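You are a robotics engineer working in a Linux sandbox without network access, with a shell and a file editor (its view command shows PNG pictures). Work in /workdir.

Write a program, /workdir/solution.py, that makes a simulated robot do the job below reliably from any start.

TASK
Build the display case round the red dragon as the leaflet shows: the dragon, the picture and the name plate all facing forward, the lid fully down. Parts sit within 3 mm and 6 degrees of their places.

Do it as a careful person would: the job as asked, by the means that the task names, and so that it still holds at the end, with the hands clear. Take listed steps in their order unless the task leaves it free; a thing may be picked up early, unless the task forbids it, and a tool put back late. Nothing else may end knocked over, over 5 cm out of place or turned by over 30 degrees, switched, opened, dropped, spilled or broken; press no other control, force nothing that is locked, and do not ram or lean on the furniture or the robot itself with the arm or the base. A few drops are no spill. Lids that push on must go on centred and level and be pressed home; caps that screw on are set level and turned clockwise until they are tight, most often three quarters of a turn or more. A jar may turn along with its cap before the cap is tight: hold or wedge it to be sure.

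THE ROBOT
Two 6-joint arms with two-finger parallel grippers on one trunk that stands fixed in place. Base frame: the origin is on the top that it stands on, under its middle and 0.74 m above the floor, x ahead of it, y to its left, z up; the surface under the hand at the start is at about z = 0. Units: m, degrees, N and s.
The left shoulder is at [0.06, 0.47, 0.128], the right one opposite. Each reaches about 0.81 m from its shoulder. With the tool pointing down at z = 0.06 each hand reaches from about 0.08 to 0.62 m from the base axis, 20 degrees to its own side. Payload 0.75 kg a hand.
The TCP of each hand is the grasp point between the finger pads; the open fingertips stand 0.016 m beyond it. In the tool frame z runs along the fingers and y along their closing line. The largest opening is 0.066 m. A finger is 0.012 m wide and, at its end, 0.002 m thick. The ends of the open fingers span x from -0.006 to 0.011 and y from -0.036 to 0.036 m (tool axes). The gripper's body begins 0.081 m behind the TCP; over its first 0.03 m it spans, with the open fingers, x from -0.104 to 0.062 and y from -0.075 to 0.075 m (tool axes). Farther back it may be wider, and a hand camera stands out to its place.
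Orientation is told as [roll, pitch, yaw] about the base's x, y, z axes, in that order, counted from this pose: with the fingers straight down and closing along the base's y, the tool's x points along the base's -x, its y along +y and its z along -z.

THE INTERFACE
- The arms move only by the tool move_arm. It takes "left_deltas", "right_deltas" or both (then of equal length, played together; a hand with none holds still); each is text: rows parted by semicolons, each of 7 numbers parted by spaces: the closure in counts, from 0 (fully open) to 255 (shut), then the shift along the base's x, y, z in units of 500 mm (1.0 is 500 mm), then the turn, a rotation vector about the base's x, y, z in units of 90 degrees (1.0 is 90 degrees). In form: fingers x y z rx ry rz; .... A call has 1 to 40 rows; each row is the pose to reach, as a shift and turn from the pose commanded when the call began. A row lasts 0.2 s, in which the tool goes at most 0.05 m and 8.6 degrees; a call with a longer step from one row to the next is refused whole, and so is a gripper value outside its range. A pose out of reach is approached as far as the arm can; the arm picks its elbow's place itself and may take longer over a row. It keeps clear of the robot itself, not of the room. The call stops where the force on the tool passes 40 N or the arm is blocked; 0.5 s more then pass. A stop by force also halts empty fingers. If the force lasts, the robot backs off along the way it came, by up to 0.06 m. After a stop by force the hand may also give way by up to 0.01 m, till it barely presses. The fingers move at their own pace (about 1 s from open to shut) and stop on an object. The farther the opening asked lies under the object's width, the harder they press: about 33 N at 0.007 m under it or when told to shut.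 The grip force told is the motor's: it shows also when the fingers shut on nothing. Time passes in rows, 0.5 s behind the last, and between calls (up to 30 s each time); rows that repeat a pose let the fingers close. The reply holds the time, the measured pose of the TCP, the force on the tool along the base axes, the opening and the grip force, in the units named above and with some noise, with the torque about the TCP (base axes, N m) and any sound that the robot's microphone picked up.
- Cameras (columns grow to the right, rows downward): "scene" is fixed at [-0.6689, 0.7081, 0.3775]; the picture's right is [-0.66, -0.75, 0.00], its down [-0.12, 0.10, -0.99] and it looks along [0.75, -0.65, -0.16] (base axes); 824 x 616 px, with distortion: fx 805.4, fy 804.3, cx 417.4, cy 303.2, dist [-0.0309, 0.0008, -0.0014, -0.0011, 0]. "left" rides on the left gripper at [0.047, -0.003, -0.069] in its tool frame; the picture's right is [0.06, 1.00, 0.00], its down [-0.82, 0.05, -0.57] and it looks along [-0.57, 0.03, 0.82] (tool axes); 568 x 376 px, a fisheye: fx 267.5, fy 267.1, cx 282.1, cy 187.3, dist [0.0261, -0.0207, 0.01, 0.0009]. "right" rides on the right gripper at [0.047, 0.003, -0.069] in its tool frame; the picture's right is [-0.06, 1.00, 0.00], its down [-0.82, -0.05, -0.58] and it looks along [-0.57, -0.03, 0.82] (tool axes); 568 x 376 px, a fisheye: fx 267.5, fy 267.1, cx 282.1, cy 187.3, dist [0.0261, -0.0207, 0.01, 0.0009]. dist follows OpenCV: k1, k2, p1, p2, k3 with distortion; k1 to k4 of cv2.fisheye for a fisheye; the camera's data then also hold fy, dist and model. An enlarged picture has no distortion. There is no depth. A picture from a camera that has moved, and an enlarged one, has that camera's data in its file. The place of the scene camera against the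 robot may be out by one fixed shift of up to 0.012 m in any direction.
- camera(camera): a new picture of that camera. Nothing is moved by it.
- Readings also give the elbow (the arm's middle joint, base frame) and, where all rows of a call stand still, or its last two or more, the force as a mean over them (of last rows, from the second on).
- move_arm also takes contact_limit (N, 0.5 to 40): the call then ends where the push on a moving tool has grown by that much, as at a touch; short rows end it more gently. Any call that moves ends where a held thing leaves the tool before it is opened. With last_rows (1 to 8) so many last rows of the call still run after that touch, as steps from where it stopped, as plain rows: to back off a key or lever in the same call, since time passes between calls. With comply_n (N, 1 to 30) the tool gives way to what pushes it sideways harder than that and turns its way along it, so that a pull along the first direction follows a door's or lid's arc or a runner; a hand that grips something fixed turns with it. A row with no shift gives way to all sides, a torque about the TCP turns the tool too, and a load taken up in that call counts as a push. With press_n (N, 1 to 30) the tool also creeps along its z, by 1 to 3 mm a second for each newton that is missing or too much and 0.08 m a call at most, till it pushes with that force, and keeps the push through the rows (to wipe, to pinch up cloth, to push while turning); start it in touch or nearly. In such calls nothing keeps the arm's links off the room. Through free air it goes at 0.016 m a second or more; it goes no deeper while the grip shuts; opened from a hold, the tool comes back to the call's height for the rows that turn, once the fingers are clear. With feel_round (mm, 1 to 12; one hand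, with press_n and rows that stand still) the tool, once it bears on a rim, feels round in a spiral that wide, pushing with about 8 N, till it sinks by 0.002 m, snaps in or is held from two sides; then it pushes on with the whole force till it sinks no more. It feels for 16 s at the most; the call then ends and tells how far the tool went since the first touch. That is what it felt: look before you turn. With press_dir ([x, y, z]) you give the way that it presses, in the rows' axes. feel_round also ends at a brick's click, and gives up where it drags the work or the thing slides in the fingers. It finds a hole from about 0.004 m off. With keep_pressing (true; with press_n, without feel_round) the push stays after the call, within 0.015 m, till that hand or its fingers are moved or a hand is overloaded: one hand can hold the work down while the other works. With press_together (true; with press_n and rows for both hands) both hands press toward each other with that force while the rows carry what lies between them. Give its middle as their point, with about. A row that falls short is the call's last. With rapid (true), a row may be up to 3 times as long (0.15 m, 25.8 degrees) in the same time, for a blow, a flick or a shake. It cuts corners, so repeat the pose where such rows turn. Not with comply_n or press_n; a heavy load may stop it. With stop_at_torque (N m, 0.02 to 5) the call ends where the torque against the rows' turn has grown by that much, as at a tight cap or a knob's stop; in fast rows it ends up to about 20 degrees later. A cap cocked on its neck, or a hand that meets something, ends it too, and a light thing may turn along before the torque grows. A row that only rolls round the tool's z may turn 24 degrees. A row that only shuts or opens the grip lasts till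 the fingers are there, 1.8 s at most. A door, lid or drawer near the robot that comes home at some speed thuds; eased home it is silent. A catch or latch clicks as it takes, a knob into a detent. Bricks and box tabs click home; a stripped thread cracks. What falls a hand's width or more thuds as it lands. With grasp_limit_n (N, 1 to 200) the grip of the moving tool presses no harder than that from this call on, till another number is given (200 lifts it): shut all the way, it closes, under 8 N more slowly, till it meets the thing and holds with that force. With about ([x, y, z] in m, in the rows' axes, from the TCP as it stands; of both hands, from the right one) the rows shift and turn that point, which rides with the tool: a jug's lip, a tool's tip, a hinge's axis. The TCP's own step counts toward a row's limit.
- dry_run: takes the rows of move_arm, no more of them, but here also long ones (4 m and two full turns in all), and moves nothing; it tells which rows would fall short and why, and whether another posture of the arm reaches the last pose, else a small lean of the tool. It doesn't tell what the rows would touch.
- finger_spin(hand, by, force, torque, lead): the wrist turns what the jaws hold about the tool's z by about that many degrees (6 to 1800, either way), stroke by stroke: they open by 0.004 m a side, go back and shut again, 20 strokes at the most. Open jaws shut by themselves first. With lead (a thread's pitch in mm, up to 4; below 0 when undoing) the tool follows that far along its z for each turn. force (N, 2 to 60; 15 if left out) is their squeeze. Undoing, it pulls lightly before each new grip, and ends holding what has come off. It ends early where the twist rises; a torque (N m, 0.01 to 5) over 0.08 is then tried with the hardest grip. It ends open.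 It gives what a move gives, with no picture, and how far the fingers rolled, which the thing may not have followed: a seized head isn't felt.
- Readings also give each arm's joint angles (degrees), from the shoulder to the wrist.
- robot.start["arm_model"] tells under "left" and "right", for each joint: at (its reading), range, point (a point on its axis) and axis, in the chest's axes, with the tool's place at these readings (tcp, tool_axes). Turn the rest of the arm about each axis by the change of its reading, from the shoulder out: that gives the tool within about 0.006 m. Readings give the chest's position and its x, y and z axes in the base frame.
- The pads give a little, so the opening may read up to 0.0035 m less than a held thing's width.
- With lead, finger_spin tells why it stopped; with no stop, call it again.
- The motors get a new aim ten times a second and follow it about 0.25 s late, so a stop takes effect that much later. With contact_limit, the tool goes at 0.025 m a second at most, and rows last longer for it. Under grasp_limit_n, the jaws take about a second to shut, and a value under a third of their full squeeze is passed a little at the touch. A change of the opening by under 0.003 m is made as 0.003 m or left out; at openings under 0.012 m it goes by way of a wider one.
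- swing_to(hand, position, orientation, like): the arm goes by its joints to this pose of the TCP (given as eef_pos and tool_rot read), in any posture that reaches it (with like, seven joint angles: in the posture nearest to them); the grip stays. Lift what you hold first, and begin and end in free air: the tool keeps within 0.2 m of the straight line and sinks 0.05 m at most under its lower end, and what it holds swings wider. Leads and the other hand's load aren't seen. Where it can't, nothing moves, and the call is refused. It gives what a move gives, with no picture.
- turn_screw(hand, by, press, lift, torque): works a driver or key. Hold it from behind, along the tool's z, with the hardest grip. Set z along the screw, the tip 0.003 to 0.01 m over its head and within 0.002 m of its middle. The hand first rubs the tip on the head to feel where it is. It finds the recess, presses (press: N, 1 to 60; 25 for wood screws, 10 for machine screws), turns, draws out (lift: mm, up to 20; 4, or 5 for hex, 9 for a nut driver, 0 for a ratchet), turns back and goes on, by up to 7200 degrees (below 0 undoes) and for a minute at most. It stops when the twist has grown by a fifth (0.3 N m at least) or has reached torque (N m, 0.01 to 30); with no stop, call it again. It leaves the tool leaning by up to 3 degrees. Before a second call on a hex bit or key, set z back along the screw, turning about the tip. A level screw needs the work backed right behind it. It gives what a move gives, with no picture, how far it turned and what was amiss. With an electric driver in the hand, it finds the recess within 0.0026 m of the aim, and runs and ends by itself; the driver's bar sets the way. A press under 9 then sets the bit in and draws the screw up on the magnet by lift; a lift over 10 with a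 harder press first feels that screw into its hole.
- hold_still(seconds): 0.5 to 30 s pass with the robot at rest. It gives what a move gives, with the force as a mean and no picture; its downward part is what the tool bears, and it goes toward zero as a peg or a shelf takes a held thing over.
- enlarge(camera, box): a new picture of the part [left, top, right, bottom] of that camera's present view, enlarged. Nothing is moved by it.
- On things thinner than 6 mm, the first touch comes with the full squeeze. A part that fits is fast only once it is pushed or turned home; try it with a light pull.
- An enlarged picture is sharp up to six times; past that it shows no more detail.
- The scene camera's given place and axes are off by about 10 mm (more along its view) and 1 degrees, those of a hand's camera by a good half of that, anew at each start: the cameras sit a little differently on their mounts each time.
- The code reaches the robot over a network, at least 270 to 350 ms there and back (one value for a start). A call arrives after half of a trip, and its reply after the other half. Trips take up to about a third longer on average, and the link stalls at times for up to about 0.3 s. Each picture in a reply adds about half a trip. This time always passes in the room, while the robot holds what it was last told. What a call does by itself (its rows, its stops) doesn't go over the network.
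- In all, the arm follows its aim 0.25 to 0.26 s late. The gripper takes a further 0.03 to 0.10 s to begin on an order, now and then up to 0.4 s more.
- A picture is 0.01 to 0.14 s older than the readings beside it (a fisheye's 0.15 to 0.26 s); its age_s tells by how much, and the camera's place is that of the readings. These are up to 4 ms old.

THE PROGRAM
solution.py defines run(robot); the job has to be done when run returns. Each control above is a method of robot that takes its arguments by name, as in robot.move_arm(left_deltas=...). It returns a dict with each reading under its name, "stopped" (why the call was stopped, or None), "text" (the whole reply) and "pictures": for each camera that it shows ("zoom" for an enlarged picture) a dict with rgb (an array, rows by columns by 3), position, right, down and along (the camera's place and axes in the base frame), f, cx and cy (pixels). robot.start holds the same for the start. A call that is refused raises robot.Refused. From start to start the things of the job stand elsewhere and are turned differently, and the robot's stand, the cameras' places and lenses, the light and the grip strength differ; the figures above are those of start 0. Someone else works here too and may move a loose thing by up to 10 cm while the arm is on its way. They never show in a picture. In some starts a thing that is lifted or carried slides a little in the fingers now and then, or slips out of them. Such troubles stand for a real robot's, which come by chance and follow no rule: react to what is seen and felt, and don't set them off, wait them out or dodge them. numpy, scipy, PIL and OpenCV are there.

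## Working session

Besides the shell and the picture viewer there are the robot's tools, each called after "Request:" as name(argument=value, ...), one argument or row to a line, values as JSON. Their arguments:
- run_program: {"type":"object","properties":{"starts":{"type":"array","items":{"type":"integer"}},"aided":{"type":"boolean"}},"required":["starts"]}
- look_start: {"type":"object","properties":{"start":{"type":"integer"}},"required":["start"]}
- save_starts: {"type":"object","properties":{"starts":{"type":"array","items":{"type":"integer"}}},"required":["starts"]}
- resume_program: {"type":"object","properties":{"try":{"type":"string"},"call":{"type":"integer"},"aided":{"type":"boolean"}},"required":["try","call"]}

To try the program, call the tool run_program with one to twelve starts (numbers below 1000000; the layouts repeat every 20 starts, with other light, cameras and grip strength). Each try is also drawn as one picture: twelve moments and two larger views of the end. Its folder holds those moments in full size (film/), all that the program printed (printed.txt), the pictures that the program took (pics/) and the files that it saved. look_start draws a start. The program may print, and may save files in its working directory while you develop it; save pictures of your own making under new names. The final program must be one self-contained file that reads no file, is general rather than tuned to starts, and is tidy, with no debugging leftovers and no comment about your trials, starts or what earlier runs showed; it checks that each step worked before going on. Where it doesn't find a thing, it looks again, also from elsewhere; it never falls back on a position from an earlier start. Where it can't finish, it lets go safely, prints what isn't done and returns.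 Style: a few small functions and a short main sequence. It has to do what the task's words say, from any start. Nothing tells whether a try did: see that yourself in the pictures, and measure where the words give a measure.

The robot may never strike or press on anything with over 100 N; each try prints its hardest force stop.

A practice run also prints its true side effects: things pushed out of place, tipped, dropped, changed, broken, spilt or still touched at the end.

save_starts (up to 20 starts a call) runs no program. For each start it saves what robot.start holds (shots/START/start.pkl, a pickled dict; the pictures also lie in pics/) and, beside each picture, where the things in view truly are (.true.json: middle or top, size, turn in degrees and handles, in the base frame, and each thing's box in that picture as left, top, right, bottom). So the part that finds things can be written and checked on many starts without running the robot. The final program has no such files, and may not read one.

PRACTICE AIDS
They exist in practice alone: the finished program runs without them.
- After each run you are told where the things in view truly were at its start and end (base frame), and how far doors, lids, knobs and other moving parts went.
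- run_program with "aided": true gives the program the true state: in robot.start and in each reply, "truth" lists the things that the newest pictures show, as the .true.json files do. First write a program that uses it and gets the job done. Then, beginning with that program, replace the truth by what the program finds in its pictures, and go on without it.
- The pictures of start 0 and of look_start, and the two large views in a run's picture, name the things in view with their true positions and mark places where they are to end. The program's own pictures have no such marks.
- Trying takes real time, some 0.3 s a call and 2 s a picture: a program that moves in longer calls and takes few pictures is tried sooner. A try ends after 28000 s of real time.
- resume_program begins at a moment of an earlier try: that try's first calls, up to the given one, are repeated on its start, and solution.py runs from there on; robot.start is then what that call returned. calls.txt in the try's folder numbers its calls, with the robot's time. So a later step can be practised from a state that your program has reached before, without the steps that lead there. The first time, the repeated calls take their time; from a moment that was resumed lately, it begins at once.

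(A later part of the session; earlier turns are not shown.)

```bash
cd /workdir && ls -la . src dev && cat src/a_head.py src/b_world.py src/c_view.py
```

```text
.:
total 40
drwxr-xr-x  8 agent agent 4096 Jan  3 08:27 .
drwxr-xr-x 22 root  root  4096 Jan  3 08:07 ..
drwxr-xr-x  2 agent agent 4096 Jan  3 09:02 dev
drwxr-xr-x  2 agent agent 4096 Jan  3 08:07 pics
drwxr-xr-x 46 agent agent 4096 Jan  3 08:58 runs
drwxr-xr-x 22 agent agent 4096 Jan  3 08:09 shots
-rw-r--r--  1 agent agent  268 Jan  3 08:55 solution.py
drwxr-xr-x  2 agent agent 4096 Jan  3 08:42 src
drwxr-xr-x  3 agent agent 4096 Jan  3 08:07 start0

dev:
total 68
drwxr-xr-x 2 agent agent 4096 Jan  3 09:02 .
drwxr-xr-x 8 agent agent 4096 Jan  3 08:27 ..
-rw-r--r-- 1 agent agent 2532 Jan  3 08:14 base0.py
-rw-r--r-- 1 agent agent 2773 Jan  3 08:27 collect.py
-rw-r--r-- 1 agent agent 2177 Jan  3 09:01 dragon_ba.py
-rw-r--r-- 1 agent agent 3874 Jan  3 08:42 exp1.py
-rw-r--r-- 1 agent agent 3333 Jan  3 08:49 exp2.py
-rw-r--r-- 1 agent agent 3441 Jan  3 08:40 fingers_ba.py
-rw-r--r-- 1 agent agent  617 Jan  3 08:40 fingers_prep.py
-rw-r--r-- 1 agent agent 1720 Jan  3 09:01 lib.py
-rw-r--r-- 1 agent agent 1496 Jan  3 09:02 lid_ba.py
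-rw-r--r-- 1 agent agent  598 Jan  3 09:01 prep.py
-rw-r--r-- 1 agent agent  396 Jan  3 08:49 show.py
-rw-r--r-- 1 agent agent  576 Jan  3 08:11 tile.py
-rw-r--r-- 1 agent agent 4310 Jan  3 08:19 vt.py
-rw-r--r-- 1 agent agent 1541 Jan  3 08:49 watch.py

src:
total 52
drwxr-xr-x 2 agent agent  4096 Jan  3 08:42 .
drwxr-xr-x 8 agent agent  4096 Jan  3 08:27 ..
-rw-r--r-- 1 agent agent  2363 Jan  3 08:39 a_head.py
-rw-r--r-- 1 agent agent  2531 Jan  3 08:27 b_world.py
-rw-r--r-- 1 agent agent  7859 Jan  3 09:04 c_view.py
-rw-r--r-- 1 agent agent  7445 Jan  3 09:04 d_fit.py
-rw-r--r-- 1 agent agent 11035 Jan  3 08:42 e_arm.py
-rw-r--r-- 1 agent agent  5627 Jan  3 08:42 f_plan.py
"""Build the display case round the red dragon.

The hand cameras locate themselves on the cutting mat's grid, which calibrates each arm as it works.
Poses are 4x4 matrices in the mat's frame: origin on the table under the mat's middle, x away from
the robot, z up. Every part's own frame is upright and faces -x once the part is in its place.
"""
import itertools

import cv2
import numpy as np
from numpy.linalg import inv, norm
from scipy import ndimage
from scipy.spatial import ConvexHull
from scipy.spatial.transform import Rotation

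MM = 0.001
DEG = np.pi / 180


class Failed(Exception):
    """A step didn't work."""


# ---------------------------------------------------------------- poses

def rigid(shift=(0, 0, 0), turn=(0, 0, 0)):
    """Poses from shifts and rotation vectors."""
    shift, turn = np.broadcast_arrays(np.asarray(shift, float), np.asarray(turn, float))
    pose = np.zeros(shift.shape[:-1] + (4, 4))
    pose[..., :3, :3] = Rotation.from_rotvec(turn.reshape(-1, 3).copy()).as_matrix().reshape(turn.shape + (3,))
    pose[..., :3, 3] = shift
    pose[..., 3, 3] = 1
    return pose


def turned(axes, *degrees):
    """A turn about the named axes, the leftmost outermost."""
    return rigid(turn=Rotation.from_euler(axes.upper(), [degrees], degrees=True).as_rotvec()[0])


def raised(pose, height):
    return rigid((0, 0, height)) @ pose


def offset(pose, origin):
    """Shift and rotation vector that lead from origin to pose."""
    turn = pose[..., :3, :3] @ np.swapaxes(origin[..., :3, :3], -1, -2)
    vector = Rotation.from_matrix(turn.reshape(-1, 3, 3)).as_rotvec().reshape(turn.shape[:-1])
    return np.concatenate([pose[..., :3, 3] - origin[..., :3, 3], vector], -1)


def nudged(pose, step):
    """The pose after a shift and a turn about its own origin."""
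    step = np.asarray(step, float)
    moved = rigid(turn=step[..., 3:]) @ pose
    moved[..., :3, 3] = pose[..., :3, 3] + step[..., :3]
    return moved


def carry(pose, points):
    """Points given in a pose's frame, seen from outside it."""
    return points @ np.swapaxes(pose[..., :3, :3], -1, -2) + pose[..., None, :3, 3]


def unit(vectors):
    return vectors / np.maximum(norm(vectors, axis=-1, keepdims=True), 1e-12)


def tilt(pose):
    """Angle between a pose's z axis and straight up."""
    return np.arccos(np.clip(pose[..., 2, 2], -1, 1))


# ---------------------------------------------------------------- the kit and the robot's bulk

MAT_HALF, MAT_TOP = np.array([140, 290]) * MM, 8 * MM
GRID, BOLD_LINE = 10 * MM, np.array([29.85, 29.77]) * MM
DECK, POST_TOP, CASE_X, GROOVE = 38 * MM, 138 * MM, 10 * MM, 49.5 * MM
DOWN = turned('y', 180)


def block(low, high, frame=np.eye(4), rounding=0):
    """An obstacle: a box between two corners (mm), grown by a rounding."""
    low, high = np.array(low) * MM, np.array(high) * MM
    return inv(frame @ rigid((low + high) / 2)), (high - low) / 2, rounding * MM


GROUND = [block((-2000, -2000, -100), (2000, 2000, 0)), block((-140, -290, -9), (140, 290, 8)),
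          block((-82, -64, 0), (74, 64, 38))]
FURNITURE = [block((3.5 + x, y - 6.5, 0), (16.5 + x, y + 6.5, 138)) for x in (-49, 49) for y in (-49, 49)] + [
    block((-99, 150, 0), (99, 220, 32)), block((-80, -245, 0), (-60, -205, 14)),
    block((0, -300, -20), (150, 300, 310), rigid((0.155, 0, 0)) @ turned('y', 25))]


def robot_blocks(base):
    """The robot's mast and the feet of its arms."""
    mast = base @ rigid((0.008, 0, 0.09)) @ turned('y', -18.3)
    foot = [block((-17, -42, 0), (17, 42, 62), base @ turned('z', angle)) for angle in (0, 45, 90, 135)]
    arms = [block((-130, y, 0), (60, y, 30), base, 100) for y in (-470, 470)]
    return foot + arms + [block((0, 0, 0), (0, 0, 800), mast, 18), block((0, 0, 0), (0, 0, 75), base, 34)]


def hand_balls(gap):
    """Balls (x, y, z, radius) that fill the gripper, in the tool's frame."""
    balls = [(50, 0, -78, 16), (30, 0, -88, 8), (-90, 0, -118, 29), (-55, 0, -122, 24), (-12, 0, -115, 30),
             (0, 0, -150, 36), (0, 0, -195, 38)]
    balls += [(x, y, -88, 15) for x in (-11, 9) for y in range(-64, 65, 16)]
    for z, width, radius in ((14, 6, 2), (9, 8, 3), (2, 11, 4.5), (-7, 14, 6.5), (-17, 18, 8.5),
                             (-29, 22, 10), (-48, 29, 12), (-65, 23, 12)):
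        balls += [(x * (width - radius), y * (gap / MM / 2 + radius), z, radius) for x in (-1, 1) for y in (-1, 1)]
    return np.array(balls) * MM


def clearance(poses, balls, blocks):
    """For each pose, the least distance from the balls that it carries to the blocks."""
    least = np.full(poses.shape[:-2], np.inf)
    for into, half, rounding in blocks:
        out = abs(carry(into @ poses, balls[:, :3])) - half
        distance = norm(np.maximum(out, 0), axis=-1) + np.minimum(out.max(-1), 0)
        least = np.minimum(least, (distance - balls[:, 3]).min(-1) - rounding)
    return least


# ---------------------------------------------------------------- pictures

NEAR_VIEW, WIDE_VIEW = (142, 0, 426, 188), (71, 0, 497, 282)
COLOURS = {
    'dark': lambda r, g, b: [(4.2 - np.maximum(r, g)) / 2],
    'red': lambda r, g, b: [(r - g - 0.7 * (g - b) - 0.5) / 0.7],
    'white': lambda r, g, b: [(0.3 - r + b) / 0.3, (0.2 - g + r) / 0.4, (g - 4.2) / 0.8],
    'brass': lambda r, g, b: [(g - b - 0.8 * np.maximum(r - g, 0) - 0.48) / 0.6],
    'wood': lambda r, g, b: [(r - g - 0.03) / 0.4, (0.9 - r + g) / 0.3, (g - 2.8) / 0.5],
    'clear': lambda r, g, b: [(g - r) * 4],
}


def camera_pose(picture):
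    axes = np.array([picture['right'], picture['down'], picture['along']]).T
    return rigid(picture['position'], Rotation.from_matrix(axes).as_rotvec())


class View:
    """An undistorted picture and the pose of its camera."""

    def __init__(self, picture, pose, hiders=()):
        self.hiders, self.likenesses = list(hiders), {}
        self.rgb = picture['rgb'].astype(np.float32)
        self.log = np.log(cv2.GaussianBlur(self.rgb, (0, 0), 1.0) + 6)
        self.focal, self.centre = picture['f'], np.array([picture['cx'], picture['cy']])
        self.pose = pose

    def project(self, points):
        local = (points - self.pose[:3, 3]) @ self.pose[:3, :3]
        return self.centre + self.focal * local[..., :2] / np.maximum(local[..., 2:], 5 * MM)

    def rays(self, pixels):
        """Lines of sight in the camera's frame."""
        flat = (pixels - self.centre) / self.focal
        return np.concatenate([flat, np.ones_like(flat[..., :1])], -1)

    def on_level(self, pixels, height):
        rays = self.rays(pixels) @ self.pose[:3, :3].T
        return self.pose[:3, 3] + rays * (height - self.pose[2, 3]) / np.minimum(rays[..., 2:], -1e-3)

    def shows(self, pixels, border=2):
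        return ((pixels >= border) & (pixels < np.array(self.rgb.shape[1::-1]) - 1 - border)).all(-1)

    def likeness(self, colour):
        """How much each pixel looks like a colour, from 0 to 1."""
        if colour not in self.likenesses:
            margins = COLOURS[colour](*np.moveaxis(self.log, -1, 0))
            self.likenesses[colour] = np.clip(0.5 + np.min(margins, axis=0), *((-9, 9) if colour == 'clear' else (0, 1)))
        return self.likenesses[colour]

    def teal(self):
        red, green, blue = np.moveaxis(self.log, -1, 0)
        return (green - red > 0.18) & (blue - red > 0.1) & (abs(blue - green) < 0.3)


def sample(image, pixels):
    """Interpolated values at a 2-D array of pixels."""
    return cv2.remap(image, pixels.astype(np.float32), None, cv2.INTER_LINEAR, borderMode=cv2.BORDER_REPLICATE)


def grid_marks(view):
    """Points on the mat's lines: their rays, the mat axis that each one fixes, and their contrast."""
    mat = cv2.morphologyEx(view.teal().astype(np.uint8), cv2.MORPH_CLOSE, np.ones((5, 5)))
    mat = cv2.erode(mat, np.ones((9, 9)), borderValue=0) > 0
    if mat.sum() < 4000:
        raise Failed('the mat is not in view')
    grey = cv2.GaussianBlur(np.log(view.rgb @ np.float32([0.5, 0.35, 0.15]) + 10), (0, 0), 1.3)
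    gy, gx = np.gradient(grey)
    (gxy, gxx), gyy = np.gradient(gx), np.gradient(gy, axis=0)
    spread = np.hypot((gxx - gyy) / 2, gxy)
    ridge = np.maximum(spread - (gxx + gyy) / 2, 1e-6)
    angle = np.arctan2(*(cv2.GaussianBlur(part * ridge, (0, 0), 2) for part in (-2 * gxy, gyy - gxx))) / 2
    across = np.stack([np.cos(angle), np.sin(angle)], -1)
    crest = (gx * across[..., 0] + gy * across[..., 1]) / ridge
    found = mat & (abs(crest) < 0.55) & (ridge > 1.5 * np.median(spread[mat])) & (spread > 0.3 * ridge)
    pixels = np.argwhere(found)[:, ::-1] + crest[found, None] * across[found]
    spots = view.on_level(pixels, MAT_TOP)
    run = abs(view.on_level(pixels + across[found] @ [[0, 1], [-1, 0]], MAT_TOP) - spots)[:, :2]
    good = (run.min(1) < 0.45 * run.max(1)) & (unit(spots - view.pose[:3, 3])[:, 2] < -0.4)
    axis = run.argmin(1)[good]
    if np.bincount(axis, minlength=2).min() < 100:
        raise Failed('too few of the mat\'s lines are in view')
    return view.rays(pixels[good]), axis, ridge[found][good]


def search_grid(guess, rays, axis, weight, doubt):
    """The camera pose near the guess, up to whole squares, that makes the marks most periodic."""
    height = guess[2, 3] - MAT_TOP
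    scales = height + np.arange(-0.2 * doubt, 0.2 * doubt, 1.5 * MM)
    shears = np.arange(-1.5 * doubt * height, 1.5 * doubt * height, 1.5 * MM)
    groups = [group[::len(group) // 500 + 1] for group in (np.flatnonzero(axis == k) for k in (0, 1))]
    best, pose = 0, guess
    for lean in itertools.product(np.arange(-doubt, doubt + 1e-6, 1.25 * DEG), repeat=2):
        leaning, waves = nudged(guess, (0, 0, 0, *lean, 0)), []
        for k, group in enumerate(groups):
            sight = rays[group] @ leaning[:3, :3].T
            phase = 2j * np.pi / GRID * sight[:, :2] / sight[:, 2:]
            share = weight[group] / weight[group].sum()
            waves.append(np.exp(np.outer(scales, phase[:, k])) * share
                         @ np.exp(np.outer(phase[:, 1 - k], shears * (2 * k - 1))))
        power = abs(waves[0]) + abs(waves[1])
        if power.max() > best:
            best, (i, j) = power.max(), np.unravel_index(power.argmax(), power.shape)
            pose = rigid(turn=(0, 0, np.arctan2(shears[j], scales[i]))) @ leaning
            pose[:2, 3] = np.angle([wave[i, j] for wave in waves]) * GRID / (2 * np.pi)
            pose[2, 3] = np.hypot(scales[i], shears[j]) + MAT_TOP
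    return pose


def locate_camera(view, doubt):
    """The camera's pose from the mat's grid, and the root of its information matrix."""
    rays, axis, contrast = grid_marks(view)
    weight = np.minimum(contrast / np.percentile(contrast, 80), 1) ** 2
    pose = search_grid(view.pose, rays, axis, weight, doubt)
    for scale in np.array([2, 2, 1.5, 1, 1, 0.7, 0.5, 0.4, 0.3, 0.3]) * MM:
        sight, height = rays @ pose[:3, :3].T, pose[2, 3] - MAT_TOP
        slope = -sight[np.arange(len(axis)), axis] / sight[:, 2]
        place = (pose[axis, 3] + height * slope) / GRID
        miss = (place - place.round()) * GRID
        by_shift = np.eye(3)[axis] + np.outer(slope, (0, 0, 1))
        jacobian = np.hstack([by_shift, np.cross(sight, by_shift) * -height / sight[:, 2:]])
        weighted = jacobian.T * weight * unit(sight)[:, 2] ** 2 / (1 + (miss / scale) ** 2) ** 2
        pose = nudged(pose, -np.linalg.solve(weighted @ jacobian, weighted @ miss))
    on_line = abs(miss) < 0.8 * MM
    for k in (0, 1):
        mine = on_line & (axis == k)
        line = place[mine].round().astype(int) % 5
        boldness = np.bincount(line, contrast[mine], 5) / (np.bincount(line, minlength=5) + 5)
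        if weight[mine].sum() < 0.7 * weight[axis == k].sum() or boldness.max() < 1.2 * np.sort(boldness)[-2]:
            raise Failed('the mat\'s grid is unclear')
        pose[k, 3] += BOLD_LINE[k] - GRID * boldness.argmax()
        pose[k, 3] += 5 * GRID * np.round((view.pose[k, 3] - pose[k, 3]) / (5 * GRID))
    return pose, np.linalg.cholesky(weighted @ jacobian).T / (2 * MM)


def mat_middle(view):
    """Where the mat's outline best covers the teal in a view."""
    cell = 4 * MM
    x, y = np.meshgrid(np.arange(-0.5, 0.5, cell), np.arange(-0.8, 0.8, cell), indexing='ij')
    spots = np.stack([x + view.pose[0, 3], y + view.pose[1, 3], np.full_like(x, MAT_TOP)], -1)
    pixels = view.project(spots)
    table = (view.log[..., 0] - view.log[..., 2] > 0.15) & (view.rgb[..., 0] > 90)
    votes = sample(view.teal() - np.float32(0.5) * table, pixels) * view.shows(pixels)
    cover = ndimage.uniform_filter(votes, (2 * MAT_HALF / cell).round().astype(int), mode='constant')
    if cover.max() < 0.1:
        raise Failed('the mat is not in view')
    return spots.reshape(-1, 3)[cover.argmax()] * (1, 1, 0)
```

```bash
cd /workdir && cat src/d_fit.py src/e_arm.py
```

```text
# ---------------------------------------------------------------- fitting shapes to pictures

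class Shape:
    """Convex solids, each a colour and its corners (mm), with marks along their edges."""

    def __init__(self, solids, spacing):
        self.colours = [colour for colour, _ in solids]
        self.hulls = [ConvexHull(np.array(corners) * MM) for _, corners in solids]
        marks, owners = [], []
        for index, hull in enumerate(self.hulls):
            for (face, k), other in np.ndenumerate(hull.neighbors):
                normals = hull.equations[[face, other], :3]
                if other > face and normals[0] @ normals[1] < 0.9995:
                    start, end = hull.points[np.delete(hull.simplices[face], k)]
                    count = int(norm(end - start) / (spacing * MM)) + 1
                    marks += [(start + (end - start) * (i + 0.5) / count, end - start, *normals) for i in range(count)]
                    owners += [index] * count
        self.marks, self.owners = np.swapaxes(marks, 0, 1), np.array(owners)
        faceted = np.array([len(hull.vertices) < 70 for hull in self.hulls])[owners]
        self.creases = faceted & ((self.marks[2] * self.marks[3]).sum(-1) < 0.75)

    def hides(self, eye, points):
        """Which points lie behind the shape as seen from the eye, all in the shape's frame."""
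        hidden = np.zeros(len(points), bool)
        for hull in self.hulls:
            at_eye, at_points = (spot @ hull.equations[:, :3].T + hull.equations[:, 3] + 1e-5 for spot in (eye, points))
            cross = at_eye / (at_eye - at_points + 1e-12)
            enters = at_eye > at_points
            hidden |= np.where(enters, cross, 0).max(1) < np.where(enters, 1, cross).min(1)
        return hidden

    def edges(self, view, pose, creases, hiders):
        """The visible marks: their places, the directions across their edges (outward), their solids."""
        points, tangents, *normals = self.marks
        eye = view.pose[None, :3, 3]
        local_eye = carry(inv(pose), eye)[0]
        sight = unit(points - local_eye)
        facing = -(normals * sight).sum(-1)
        seen = facing[0] * facing[1] < 0
        if creases:
            seen |= (facing.min(0) > 0.1) & self.creases
        seen = np.flatnonzero(seen & view.shows(view.project(carry(pose, points)), 4))
        for shape, place in [(self, pose), *hiders]:
            seen = seen[~shape.hides(carry(inv(place), eye)[0], carry(inv(place) @ pose, points[seen]))]
        across = unit(np.cross(sight[seen], tangents[seen]))
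        across *= np.sign(((normals[0] + normals[1])[seen] * across).sum(-1, keepdims=True))
        return carry(pose, points[seen]), across @ pose[:3, :3].T, self.owners[seen]


def edge_candidates(view, shape, pose, reach, hiders):
    """For each visible mark: how a small move shifts it, and the offsets and strengths of nearby edges.

    A wide search looks for where the solid's colour ends, a close one for any change of colour.
    """
    close = reach < 1.3 * MM
    points, across, owners = shape.edges(view, pose, close, hiders + view.hiders)
    if not len(points):
        return np.zeros((0, 6)), np.zeros((0, 3)), np.zeros((0, 3))
    pixels = view.project(points)
    along = unit(view.project(points + 1e-4 * np.cross(across, points - view.pose[:3, 3])) - pixels)
    normal = (view.project(points + 1e-5 * across) - pixels) / 1e-5
    normal -= along * (along * normal).sum(1, keepdims=True)
    density = norm(normal, axis=1, keepdims=True)
    steps = np.arange(-int(reach * np.median(density)) - 4, int(reach * np.median(density)) + 5)
    lines = pixels[:, None] + steps[:, None] * unit(normal)[:, None]
    if close:
        profile = sum(sample(view.rgb, lines + side * along[:, None]) for side in (-3, -1.5, 0, 1.5, 3)) / 5
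        slope = norm(ndimage.gaussian_filter1d(profile, 0.9, 1, 1, mode='nearest'), axis=-1)
        slope /= 0.1 * profile.mean((1, 2))[:, None] + 2
    else:
        profiles = {colour: sample(view.likeness(colour), lines) for colour in set(shape.colours)}
        profile = np.array([profiles[shape.colours[owner]][k] for k, owner in enumerate(owners)])
        slope = -ndimage.gaussian_filter1d(profile, 2, 1, 1, mode='nearest') / 0.08
    before, middle, after = slope[:, :-2], slope[:, 1:-1], slope[:, 2:]
    strength = np.maximum(middle, 0) ** 2 * (middle > before) * (middle >= after)
    place = steps[1:-1] + np.clip((after - before) / np.maximum(4 * middle - 2 * before - 2 * after, 1e-6), -1, 1)
    best = np.argsort(-strength, axis=1)[:, :3]
    place, strength = (np.take_along_axis(values, best, 1) for values in (place, strength))
    return np.hstack([across, np.cross(points - pose[:3, 3], across)]), place / density, strength / (1 + strength)


def fit(shape, guess, views, reaches, doubt, hiders=()):
    """The pose near the guess at which the shape's edges match the views, and the share that do.

    Reaches (mm) are the search widths, round by round; doubt is the guess's covariance.
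    """
    pose, stiffness, match = guess, inv(doubt), 0
    for reach in np.array(reaches) * MM:
        found = [edge_candidates(view, shape, pose, reach, list(hiders)) for view in views]
        slopes, places, strengths = (np.vstack(values) for values in zip(*found))
        step, away = np.zeros(6), offset(pose, guess)
        for width in reach * np.array([0.6, 0.45, 0.35, 0.25, 0.2, 0.2]):
            weights = strengths * np.exp(-0.5 * ((places - (slopes @ step)[:, None]) / width) ** 2)
            weights /= weights.sum(1, keepdims=True) + 0.2
            pull = stiffness * (2 * width) ** 2
            step = np.linalg.solve(slopes.T * weights.sum(1) @ slopes + pull,
                                   slopes.T @ (weights * places).sum(1) - pull @ away)
        pose, match = nudged(pose, step), 1.2 * weights.sum() / (len(weights) + 5)
    return pose, match


def best_fit(shape, guesses, *rest):
    return max((fit(shape, guess, *rest) for guess in guesses), key=lambda found: found[1])


def spread(shift, turn, frame=np.eye(4)):
    """A pose's covariance from its doubts (mm, degrees) along a frame's axes."""
    scales = np.r_[np.broadcast_to(shift, 3) * MM, np.broadcast_to(turn, 3) * DEG]
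    root = np.kron(np.eye(2), frame[:3, :3]) * scales
    return root @ root.T


def cuboid(xs, ys, zs):
    return np.array(list(itertools.product(xs, ys, zs)))


def lathe(profile, sides=16):
    """Corners of a solid of revolution with this profile of (radius, height)."""
    angles = np.arange(sides) * 2 * np.pi / sides
    return np.array([(radius * np.sin(a), radius * np.cos(a), z) for radius, z in profile for a in angles])


def egg(middle, radii):
    return lathe([(np.sin(a), np.cos(a)) for a in np.linspace(0, np.pi, 9)], 10) * radii + middle


def finger_pair(solids, gap):
    return Shape([('dark', np.add(corners, (0, gap / MM / 2, 0)) * (1, side, 1))
                  for corners in solids for side in (1, -1)], 1 if len(solids) == 1 else 50)


FINGERTIP = [[(x, y, 15.5) for x in (8.4, -1.5) for y in (-0.1, 2)] + [(15.2, 16.2, -18), (-21.5, 5.45, -40)]]
FINGER_BULK = [[(x, y, 16.3) for x in (9.2, -2.3) for y in (-0.7, 3)]
               + [(x, y, -30) for x in (18.5, -19) for y in (3.8, 22.5)],
               [(x, y, -15) for x in (15, -12) for y in (3, 16)]
               + [(x, y, z) for x in (22, -30) for y, z in ((4, -35), (36, -28), (44, -45), (5, -70), (44, -70))]]


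# ---------------------------------------------------------------- the arms

JOINTS = [0, 1, 3, 4, 5, 6]
FRICTION = np.array([0.22, 0.55, 0.5, 0.07, 0.14, 0.28]) * DEG
SAG = np.array([0, 3.2, 1.7, 7, 3, 0]) * DEG
FULL_GAP = 66 * MM


class Chain:
    """Kinematics of one arm in the robot's base frame; joint angles may be stacked."""

    def __init__(self, model, chest):
        self.points = np.array(model['point'])[JOINTS] + chest
        self.axes = unit(np.array(model['axis'])[JOINTS])
        self.limits = np.radians(model['range'])[JOINTS]
        self.tool = rigid(np.add(model['tcp'], chest),
                          Rotation.from_matrix(np.transpose(model['tool_axes'])).as_rotvec())
        links = self.links(-np.radians(model['at'])[JOINTS])
        self.points = carry(links, self.points[:, None])[:, 0]
        self.axes = np.einsum('nij,nj->ni', links[:, :3, :3], self.axes)
        self.tool = links[-1] @ self.tool

    def links(self, angles):
        moves = rigid(self.points, angles[..., None] * self.axes) @ rigid(-self.points)
        for k in range(1, 6):
            moves[..., k, :, :] = moves[..., k - 1, :, :] @ moves[..., k, :, :]
        return moves

    def forward(self, angles):
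        return self.links(angles)[..., -1, :, :] @ self.tool

    def levers(self, angles):
        """The lever arm of the hand's weight about each joint."""
        links = self.links(angles)
        weight = carry(links[..., -1, :, :] @ self.tool, np.array([[0, 0, -0.12]]))
        axes = np.einsum('...nij,nj->...ni', links[..., :3, :3], self.axes)
        return np.cross(weight - carry(links, self.points[:, None])[..., 0, :], axes)[..., 2]

    def inverse(self, poses):
        """Joint angles, elbow up; a pose out of reach gets an elbow angle beyond its limit."""
        def angle(k, old, new):
            axis = self.axes[k]
            return np.arctan2(np.cross(old, new) @ axis, (old * new).sum(-1) - (old @ axis) * (new @ axis))

        def wrist_now():
            return carry(self.links(angles)[..., 2, :, :], self.points[4:5])[..., 0, :] - self.points[1]

        moves = poses @ inv(self.tool)
        wrist = carry(moves, self.points[4:5])[..., 0, :] - self.points[1]
        upper, fore = self.points[2] - self.points[1], self.points[4] - self.points[2]
        cosine = ((wrist ** 2).sum(-1) - upper @ upper - fore @ fore) / (2 * norm(upper) * norm(fore))
        angles = np.zeros(poses.shape[:-2] + (6,))
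        angles[..., 2] = np.arccos(np.clip(cosine, -1, 1)) - angle(2, upper, fore)
        ahead = np.cross(self.axes[1], (0, 0, 1))
        in_plane = ahead * norm(wrist[..., :2], axis=-1, keepdims=True) + wrist * (0, 0, 1)
        angles[..., 1] = angle(1, wrist_now(), in_plane)
        angles[..., 0] = angle(0, ahead, wrist)
        rest = (inv(self.links(angles)[..., 2, :, :]) @ moves)[..., :3, :3]
        roll = self.axes[3] * np.sign(self.axes[3] @ self.axes[5])
        angles[..., 4] = np.arccos(np.clip(rest @ self.axes[5] @ roll, -1, 1))
        angles[..., 3] = angle(3, np.cross(self.axes[4], self.axes[5]), rest @ self.axes[5])
        rest = (inv(self.links(angles)[..., 4, :, :]) @ moves)[..., :3, :3]
        angles[..., 5] = angle(5, self.axes[4], rest @ self.axes[4])
        return angles

    def slack(self, angles):
        """How far the joints are from their limits, a straight elbow and a straight wrist."""
        low = np.maximum(self.limits[:, 0], np.radians([-175, -104, 30, -120, 12, -175]))
        return np.minimum(angles - low, self.limits[:, 1] - angles).min(-1) - 3 * DEG


class Calibration:
    """Where a hand truly is: errors of the base, the joints' zeros, their flex and the gripper's seat."""
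    SPREAD = np.r_[[30 * MM] * 3, [1 * DEG] * 3, [3 * DEG] * 6, [1.5 * DEG] * 6, [0.7 * MM] * 3, [0.3 * DEG] * 3]

    def __init__(self, chain):
        self.chain, self.base, self.errors, self.fixes = chain, np.eye(4), np.zeros(24), []

    def ends(self, errors):
        return self.base @ rigid(errors[:3], errors[3:6]), rigid(errors[18:21], errors[21:])

    def tool(self, angles, errors=None):
        errors = self.errors if errors is None else errors
        stand, seat = self.ends(errors)
        return stand @ self.chain.forward(angles + errors[6:12] + errors[12:18] * self.chain.levers(angles)) @ seat

    def angles(self, poses):
        stand, seat = self.ends(self.errors)
        bent = self.chain.inverse(inv(stand) @ poses @ inv(seat))
        return bent - self.errors[6:12] - self.errors[12:18] * self.chain.levers(bent - self.errors[6:12])

    def add(self, angles, eye, camera, information):
        """Refit to one more located camera pose; fixes from like postures count most."""
        self.fixes.append((angles, camera, inv(information.T @ information)))
        postures, cameras, spreads = map(np.array, zip(*self.fixes))
        distance = 0.1 + np.minimum(norm(postures - angles, axis=1) * 3, 1)
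        distance[:-1] += 0.2
        spreads = spreads + distance[:, None, None] ** 2 * np.diag(np.repeat([0.4 * MM, 0.1 * DEG], 3) ** 2)
        whiten = inv(np.linalg.cholesky(spreads))

        def misfit(errors):
            miss = offset(self.tool(postures, errors) @ eye, cameras)
            return np.r_[(whiten @ miss[..., None]).ravel(), errors / self.SPREAD]

        for _ in range(3):
            now = misfit(self.errors)
            slopes = np.array([misfit(self.errors + step) - now for step in np.eye(24) * 1e-5]).T / 1e-5
            self.errors = self.errors - np.linalg.lstsq(slopes, now, rcond=None)[0]


class Hand:
    """One arm with its gripper and camera, steered by true poses in the mat's frame."""

    def __init__(self, robot, side):
        self.robot, self.side = robot, side
        self.chain = Chain(robot.start['arm_model'][side], np.array(robot.start['chest position']))
        self.read(robot.start)
        at_start = self.chain.forward(np.radians(robot.start['arm_model'][side]['at'])[JOINTS])
        self.model = Calibration(self.chain)
        self.lens = robot.start['pictures'][side]
        self.eye = self.told_eye = inv(at_start) @ camera_pose(self.lens)
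        self.opening, self.load, self.hold = FULL_GAP, None, None
        self.forget_command()

    def read(self, reply):
        told = turned('zyx', *reply[self.side + '_tool_rot'][::-1]) @ DOWN
        told[:3, 3] = reply[self.side + '_eef_pos']
        self.angles = self.chain.inverse(told)
        self.gap = reply[self.side + '_finger_gap']

    def forget_command(self):
        self.drift = np.zeros(6)
        self.command = self.aim(self.angles)

    def aim(self, angles):
        """The pose to command so that the soft, sticking joints come to rest at these angles."""
        return self.chain.forward(angles + FRICTION * self.drift - SAG * self.chain.levers(angles))

    @property
    def pose(self):
        return self.model.tool(self.angles)

    def play(self, path, free=True):
        """Move through joint angles, one row each; in free air the miss corrects later commands."""
        aims = []
        for before, angles in zip([self.angles, *path], path):
            self.drift = np.clip(self.drift + (angles - before) / (0.05 * DEG), -1, 1)
            aims.append(self.aim(angles))
        for first in range(0, len(aims), 40):
            self.send(np.array(aims[first:first + 40]))
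        if free:
            miss = offset(self.chain.forward(self.angles), self.chain.forward(path[-1]))
            self.command = nudged(self.command, miss * (1 if norm(miss[:3]) > 2 * MM else 0.6))

    def send(self, aims, **options):
        closure = 255 * (1 - self.opening / FULL_GAP)
        rows = offset(aims, self.command) / np.repeat([0.5, 90 * DEG], 3)
        text = '; '.join(' '.join([f'{closure:.0f}'] + [f'{value:.6f}' for value in row]) for row in rows)
        reply = self.robot.move_arm(**{self.side + '_deltas': text}, **options)
        self.read(reply)
        self.command = aims[-1]
        if reply['stopped']:
            self.forget_command()
            raise Failed(f'the {self.side} arm was stopped: {reply["stopped"]}')

    def fingers(self, opening, force=200):
        self.opening = opening
        self.send(self.command[None], grasp_limit_n=force)

    def between(self, start, end, step):
        """Joint angles from start to end, in steps that move the tool no farther than given."""
        shares = np.linspace(0, 1, 9)[:, None]
        poses = self.chain.forward(start + shares * (end - start))
        moves = offset(poses[1:], poses[:-1]) * 8
        count = int(max(norm(moves[:, :3], axis=1).max() / step, norm(moves[:, 3:], axis=1).max() / (6.5 * DEG))) + 1
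        return list(np.linspace(start, end, count + 1)[1:])

    def straight(self, start, end, step):
        """Joint angles along a straight line between two poses."""
        move = offset(end, start)
        count = int(max(norm(move[:3]) / step, norm(move[3:]) / (6 * DEG))) + 1
        path = self.model.angles(nudged(start, np.linspace(0, move, count + 1)[1:]))
        if self.chain.slack(path).min() < -2.5 * DEG:
            raise Failed(f'the {self.side} arm cannot reach that far')
        return list(path)

    def slide(self, goal, step=15 * MM, free=True):
        self.play(self.straight(self.pose, goal, step), free)

    def approach(self, goal, back=10 * MM, free=True):
        """Come down to a pose with every joint moving one way, so that its friction is known."""
        path = np.array(self.straight(raised(goal, back), goal, back / 3.5))
        start = self.model.angles(raised(goal, back))
        self.play([start + np.sign(start - path[-1]) * 0.25 * DEG] * 2 + [start, *path], free)

    def look(self, box=NEAR_VIEW):
        picture = self.robot.enlarge(camera=self.side, box=[int(edge) for edge in box])['pictures']['zoom']
        self.angles = self.chain.inverse(camera_pose(picture) @ inv(self.told_eye))
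        return View(picture, self.pose @ self.eye, [(finger_pair(FINGER_BULK, self.gap), self.pose)])

    def look_at(self, point, radius):
        """An enlarged view of a ball round a point."""
        x, y, z = carry(inv(self.pose @ self.eye), point[None])[0]
        middle = unit(np.array([x, y])) * np.arctan2(np.hypot(x, y), z) * self.lens['f']
        half = np.clip(self.lens['f'] * radius / norm((x, y, z)), 45, 140) * np.array([1, 0.66])
        middle = np.clip(middle + (self.lens['cx'], self.lens['cy']), half, self.lens['rgb'].shape[1::-1] - half)
        return self.look((*(middle - half), *(middle + half)))

    def fix(self, box=NEAR_VIEW):
        """Look, and calibrate on the mat's grid if it shows; view.located tells whether it did."""
        view = self.look(box)
        try:
            view.pose, information = locate_camera(view, (2.5 if len(self.model.fixes) > 2 else 8.75) * DEG)
            self.model.add(self.angles, self.eye, view.pose, information)
            view.pose, view.located = self.pose @ self.eye, True
        except Failed:
            view.located = False
        return view
```

```bash
cd /workdir && cat src/f_plan.py; cat /tmp/shapes.py; cat /tmp/t.py
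```

```text
# ---------------------------------------------------------------- getting about

class Bench:
    """Both hands and what is known of the parts."""

    def __init__(self, robot):
        self.hands = [Hand(robot, 'left'), Hand(robot, 'right')]
        self.parts = []

    def blocks(self, hand, without=None):
        parts = [part.block() for part in self.parts if part.pose is not None and part is not without]
        return FURNITURE + robot_blocks(hand.model.base) + parts

    def other(self, hand):
        return self.hands[hand is self.hands[0]]


def routes(hand, goal):
    """Ways to a pose: straight up, across by the joints, and straight down, the lowest first."""
    here = hand.pose
    for level in (0, 0.12, 0.16, 0.19, 0.22, 0.25, 0.28):
        for rise, fall in ((level, level), (level, level - 0.04), (level - 0.04, level)):
            tops = [raised(pose, max(height - pose[2, 3], 0)) for pose, height in ((here, rise), (goal, fall))]
            try:
                up, down = hand.straight(here, tops[0], 25 * MM), hand.straight(tops[1], goal, 25 * MM)
            except Failed:
                continue
            yield np.array(up + hand.between(up[-1], hand.model.angles(tops[1]), 35 * MM) + down)


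def free_way(bench, hand, goal):
    """A path that brings a hand, and the part it holds, to a pose without touching anything."""
    balls = hand_balls(max(hand.gap, hand.opening))
    if hand.load is not None:
        balls = np.vstack([balls, hand.load.balls(hand.hold)])
    blocks = GROUND + bench.blocks(hand, hand.load)
    ends = np.array([hand.pose, goal])
    end_room = clearance(ends, balls, blocks)
    best, best_path = -8 * MM, None
    for path in routes(hand, goal):
        if hand.chain.slack(path).min() < -2.5 * DEG:
            continue
        poses = hand.model.tool(np.linspace(np.vstack([hand.angles, path[:-1]]), path, 3, endpoint=False))
        away = norm(poses[..., None, :2, 3] - ends[:, :2, 3], axis=-1)
        wanted = np.minimum((end_room - 2 * MM + 0.3 * away).min(-1), 15 * MM)
        spare = (clearance(poses, balls, blocks) - wanted).min()
        if spare > best:
            best, best_path = spare, path
        if spare >= 0:
            break
    return best_path


def travel(bench, hand, goal):
    path = free_way(bench, hand, goal)
    if path is None:
        raise Failed(f'the {hand.side} arm has no free way')
    hand.play(path)


def park(bench, hand):
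    """Move a hand out to its own side."""
    goal = hand.model.tool(np.radians([5, -22, 102, 0, 100, 5]))
    if norm(goal[:3, 3] - hand.pose[:3, 3]) > 30 * MM:
        travel(bench, hand, goal)


def find_fingers(hand, views):
    """Find the camera's true place on the gripper from the fingertips in its pictures."""
    for view in views:
        view.pose, view.hiders = np.eye(4), []
    guesses = inv(hand.told_eye) @ rigid([(-0.7 * z * MM, y * MM, z * MM) for y in (-4, 4) for z in (-9, 0, 9)])
    tool, match = best_fit(finger_pair(FINGERTIP, hand.gap), guesses, views,
                           (14, 8, 4, 2, 1.2, 0.8, 0.5, 0.4), spread(5, 0.6))
    if match < 0.5:
        raise Failed('the fingertips are unclear')
    hand.eye = inv(tool)


def calibrate(hand):
    """Tie a hand's fingers to its camera and its camera to the mat, from high above the table."""
    inward = 1 if hand.side == 'right' else -1
    views = [hand.look(), hand.look(WIDE_VIEW)]
    for x, y in ((0.27, 0.17), (0.33, 0.2), (0.2, 0.15), (0.28, 0.32)):
        above = hand.chain.inverse(rigid((x, -inward * y, 0.26)) @ DOWN)
        hand.play(hand.between(hand.angles, above, 35 * MM))
        try:
            whole, near = hand.look((0, 0, *hand.lens['rgb'].shape[1::-1])), hand.look()
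            views += [near, hand.look(WIDE_VIEW)]
            whole.pose, information = locate_camera(near, 8.75 * DEG)
            camera = rigid(-np.round(mat_middle(whole) / (5 * GRID)) * 5 * GRID) @ whole.pose
            find_fingers(hand, views)
        except Failed:
            continue
        hand.model.base = rigid((camera - hand.pose @ hand.eye)[:3, 3] * (1, 1, 0))
        hand.model.add(hand.angles, hand.eye, camera, information)
        return
    raise Failed(f'the {hand.side} camera could not be calibrated')


def view_from(bench, hand, point, distance, slant=0, bearing=None):
    """Put the hand's camera at about this distance from a point, off the vertical by slant (degrees)."""
    eye = hand.eye
    sight = unit(eye[:3, :3] @ (0, -0.62, 1))
    grid = np.array(list(itertools.product((1, 1.15, 1.35), (slant, slant + 12, abs(slant - 12), slant + 25),
                                           range(0, 360, 20), range(0, 360, 20))), float)
    scale, lean, side, yaw = grid.T
    flat = np.stack([-np.sin(side * DEG), np.cos(side * DEG), 0 * side], -1)
    poses = rigid(point, flat * lean[:, None] * DEG) @ rigid(turn=np.outer(yaw * DEG, (0, 0, 1))) @ DOWN
    poses = poses @ rigid(-eye[:3, 3] - np.outer(distance * scale, sight))
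    angles = hand.model.angles(poses)
    cost = 3 * scale + abs(lean - slant) / 15 + 0.4 * norm(angles - hand.angles, axis=1)
    if bearing is not None:
        cost += 3 * (1 - np.cos((side - bearing) * DEG))
    usable = np.flatnonzero(hand.chain.slack(angles) > 2 * DEG)
    usable = usable[clearance(poses[usable], hand_balls(hand.opening), GROUND + bench.blocks(hand)) > 20 * MM]
    for k in usable[np.argsort(cost[usable])][:60:6]:
        path = free_way(bench, hand, poses[k])
        if path is not None:
            hand.play(path)
            return hand.fix()
    raise Failed(f'the {hand.side} camera cannot look there')


DRAGON=Shape([('dark', lathe([(20.2, 0), (20.9, 0.7), (20.9, 3.2)])), ('red', egg((2.1, 0, 24.1), (16.6, 13.2, 18.6))),
  ('red', egg((-10, 0, 66), (12.1, 7.7, 6.5))), ('red', lathe([(6.1, 33), (6.1, 60.5)], 6) - (5.9, 0, 0))]
  + [('white', solid * (1, side, 1)) for side in (1, -1) for solid in (egg((8.7, 14.3, 48.4), (2.3, 7.8, 16.6)),
     np.vstack([lathe([(1.4, 0)], 6) + end for end in ((-3.6, 3.2, 70.5), (0.9, 5.4, 79.6))]))],1.5)
PLATE=Shape([('brass',cuboid((-3.5,3.5),(-28,28),(0,24)))],1.2)
LID=Shape([('wood',np.vstack([cuboid((-h,h),(-h,h),(z,)) for h,z in ((62,0),(62,12),(59,15))])),('brass',lathe([(11,21),(11,31),(9,33)]))],2.5)
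PANE=Shape([('clear',cuboid((-1.5,1.5),(-47.5,47.5),(0,99)))],1)
exec(open('/workdir/dev/lib.py').read());exec(open('/tmp/shapes.py').read())
def blob_middle(views,colour):
    A=np.zeros((3,3));b=np.zeros(3)
    for v in views:
        m=cv2.morphologyEx((v.likeness(colour)>.5).astype(np.uint8),cv2.MORPH_OPEN,np.ones((7,7)))
        n,l,st,c=cv2.connectedComponentsWithStats(m)
        k=1+np.argmax(st[1:,4]*np.exp(-(norm(c[1:]-v.project(spot),axis=1)/100)**2))
        r=unit(v.rays(c[k])@v.pose[:3,:3].T);Pm=np.eye(3)-np.outer(r,r);A+=Pm;b+=Pm@v.pose[:3,3]
    return np.linalg.solve(A,b)
for n,S,col,mid,cen,rests,yaws in (('figurine',DRAGON,'red',(-1.5,0,35),(.72,-.9,40.5),[np.eye(4)]+[turned('yz',97,a) for a in (0,90,180,270)],range(0,360,30)),
    ('plate',PLATE,'brass',(0,0,12),(0,0,12),[np.eye(4),turned('y',90),turned('y',45),turned('y',-45)],range(0,180,20)),('lid',LID,'brass',(0,0,31),(0,0,16.5),[np.eye(4)],range(0,90,15))):
  for c in cases(n):
    if c['moved']: continue
    t0=time.time();spot=c['P'][:3,3];V=c['V'][:2];m=blob_middle(V,col)
    G=[rigid(m)@turned('z',a)@r@rigid(-np.array(mid)*MM) for r in rests for a in yaws]
    F=sorted((fit(S,g,V,(10,5),spread(10,15)) for g in G),key=lambda f:-f[1])
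    F=sorted((fit(S,g,V,(5,3,2,1.2,.7,.5),spread(10,15)) for g,_ in F[:6]),key=lambda f:-f[1])
    P,mt=F[0];other=[round(f[1],2) for f in F if norm(carry(f[0],np.array([cen])*MM)-carry(P,np.array([cen])*MM))>1*MM][:1]
    print(n[:3],c['s'],round(mt,2),np.array(other),(carry(P,np.array([cen])*MM)[0]-spot)/MM,round((np.arctan2(P[1,1],P[0,1])/DEG-180-c['t']['yaw']+45)%(360 if n=='figurine' else 90)-45,1),round(tilt(P)/DEG,1),c['t']['tilt'],round(time.time()-t0,1))
    pickle.dump(P,open(f'/tmp/P_{n}_{c["s"]}.pkl','wb'))
```

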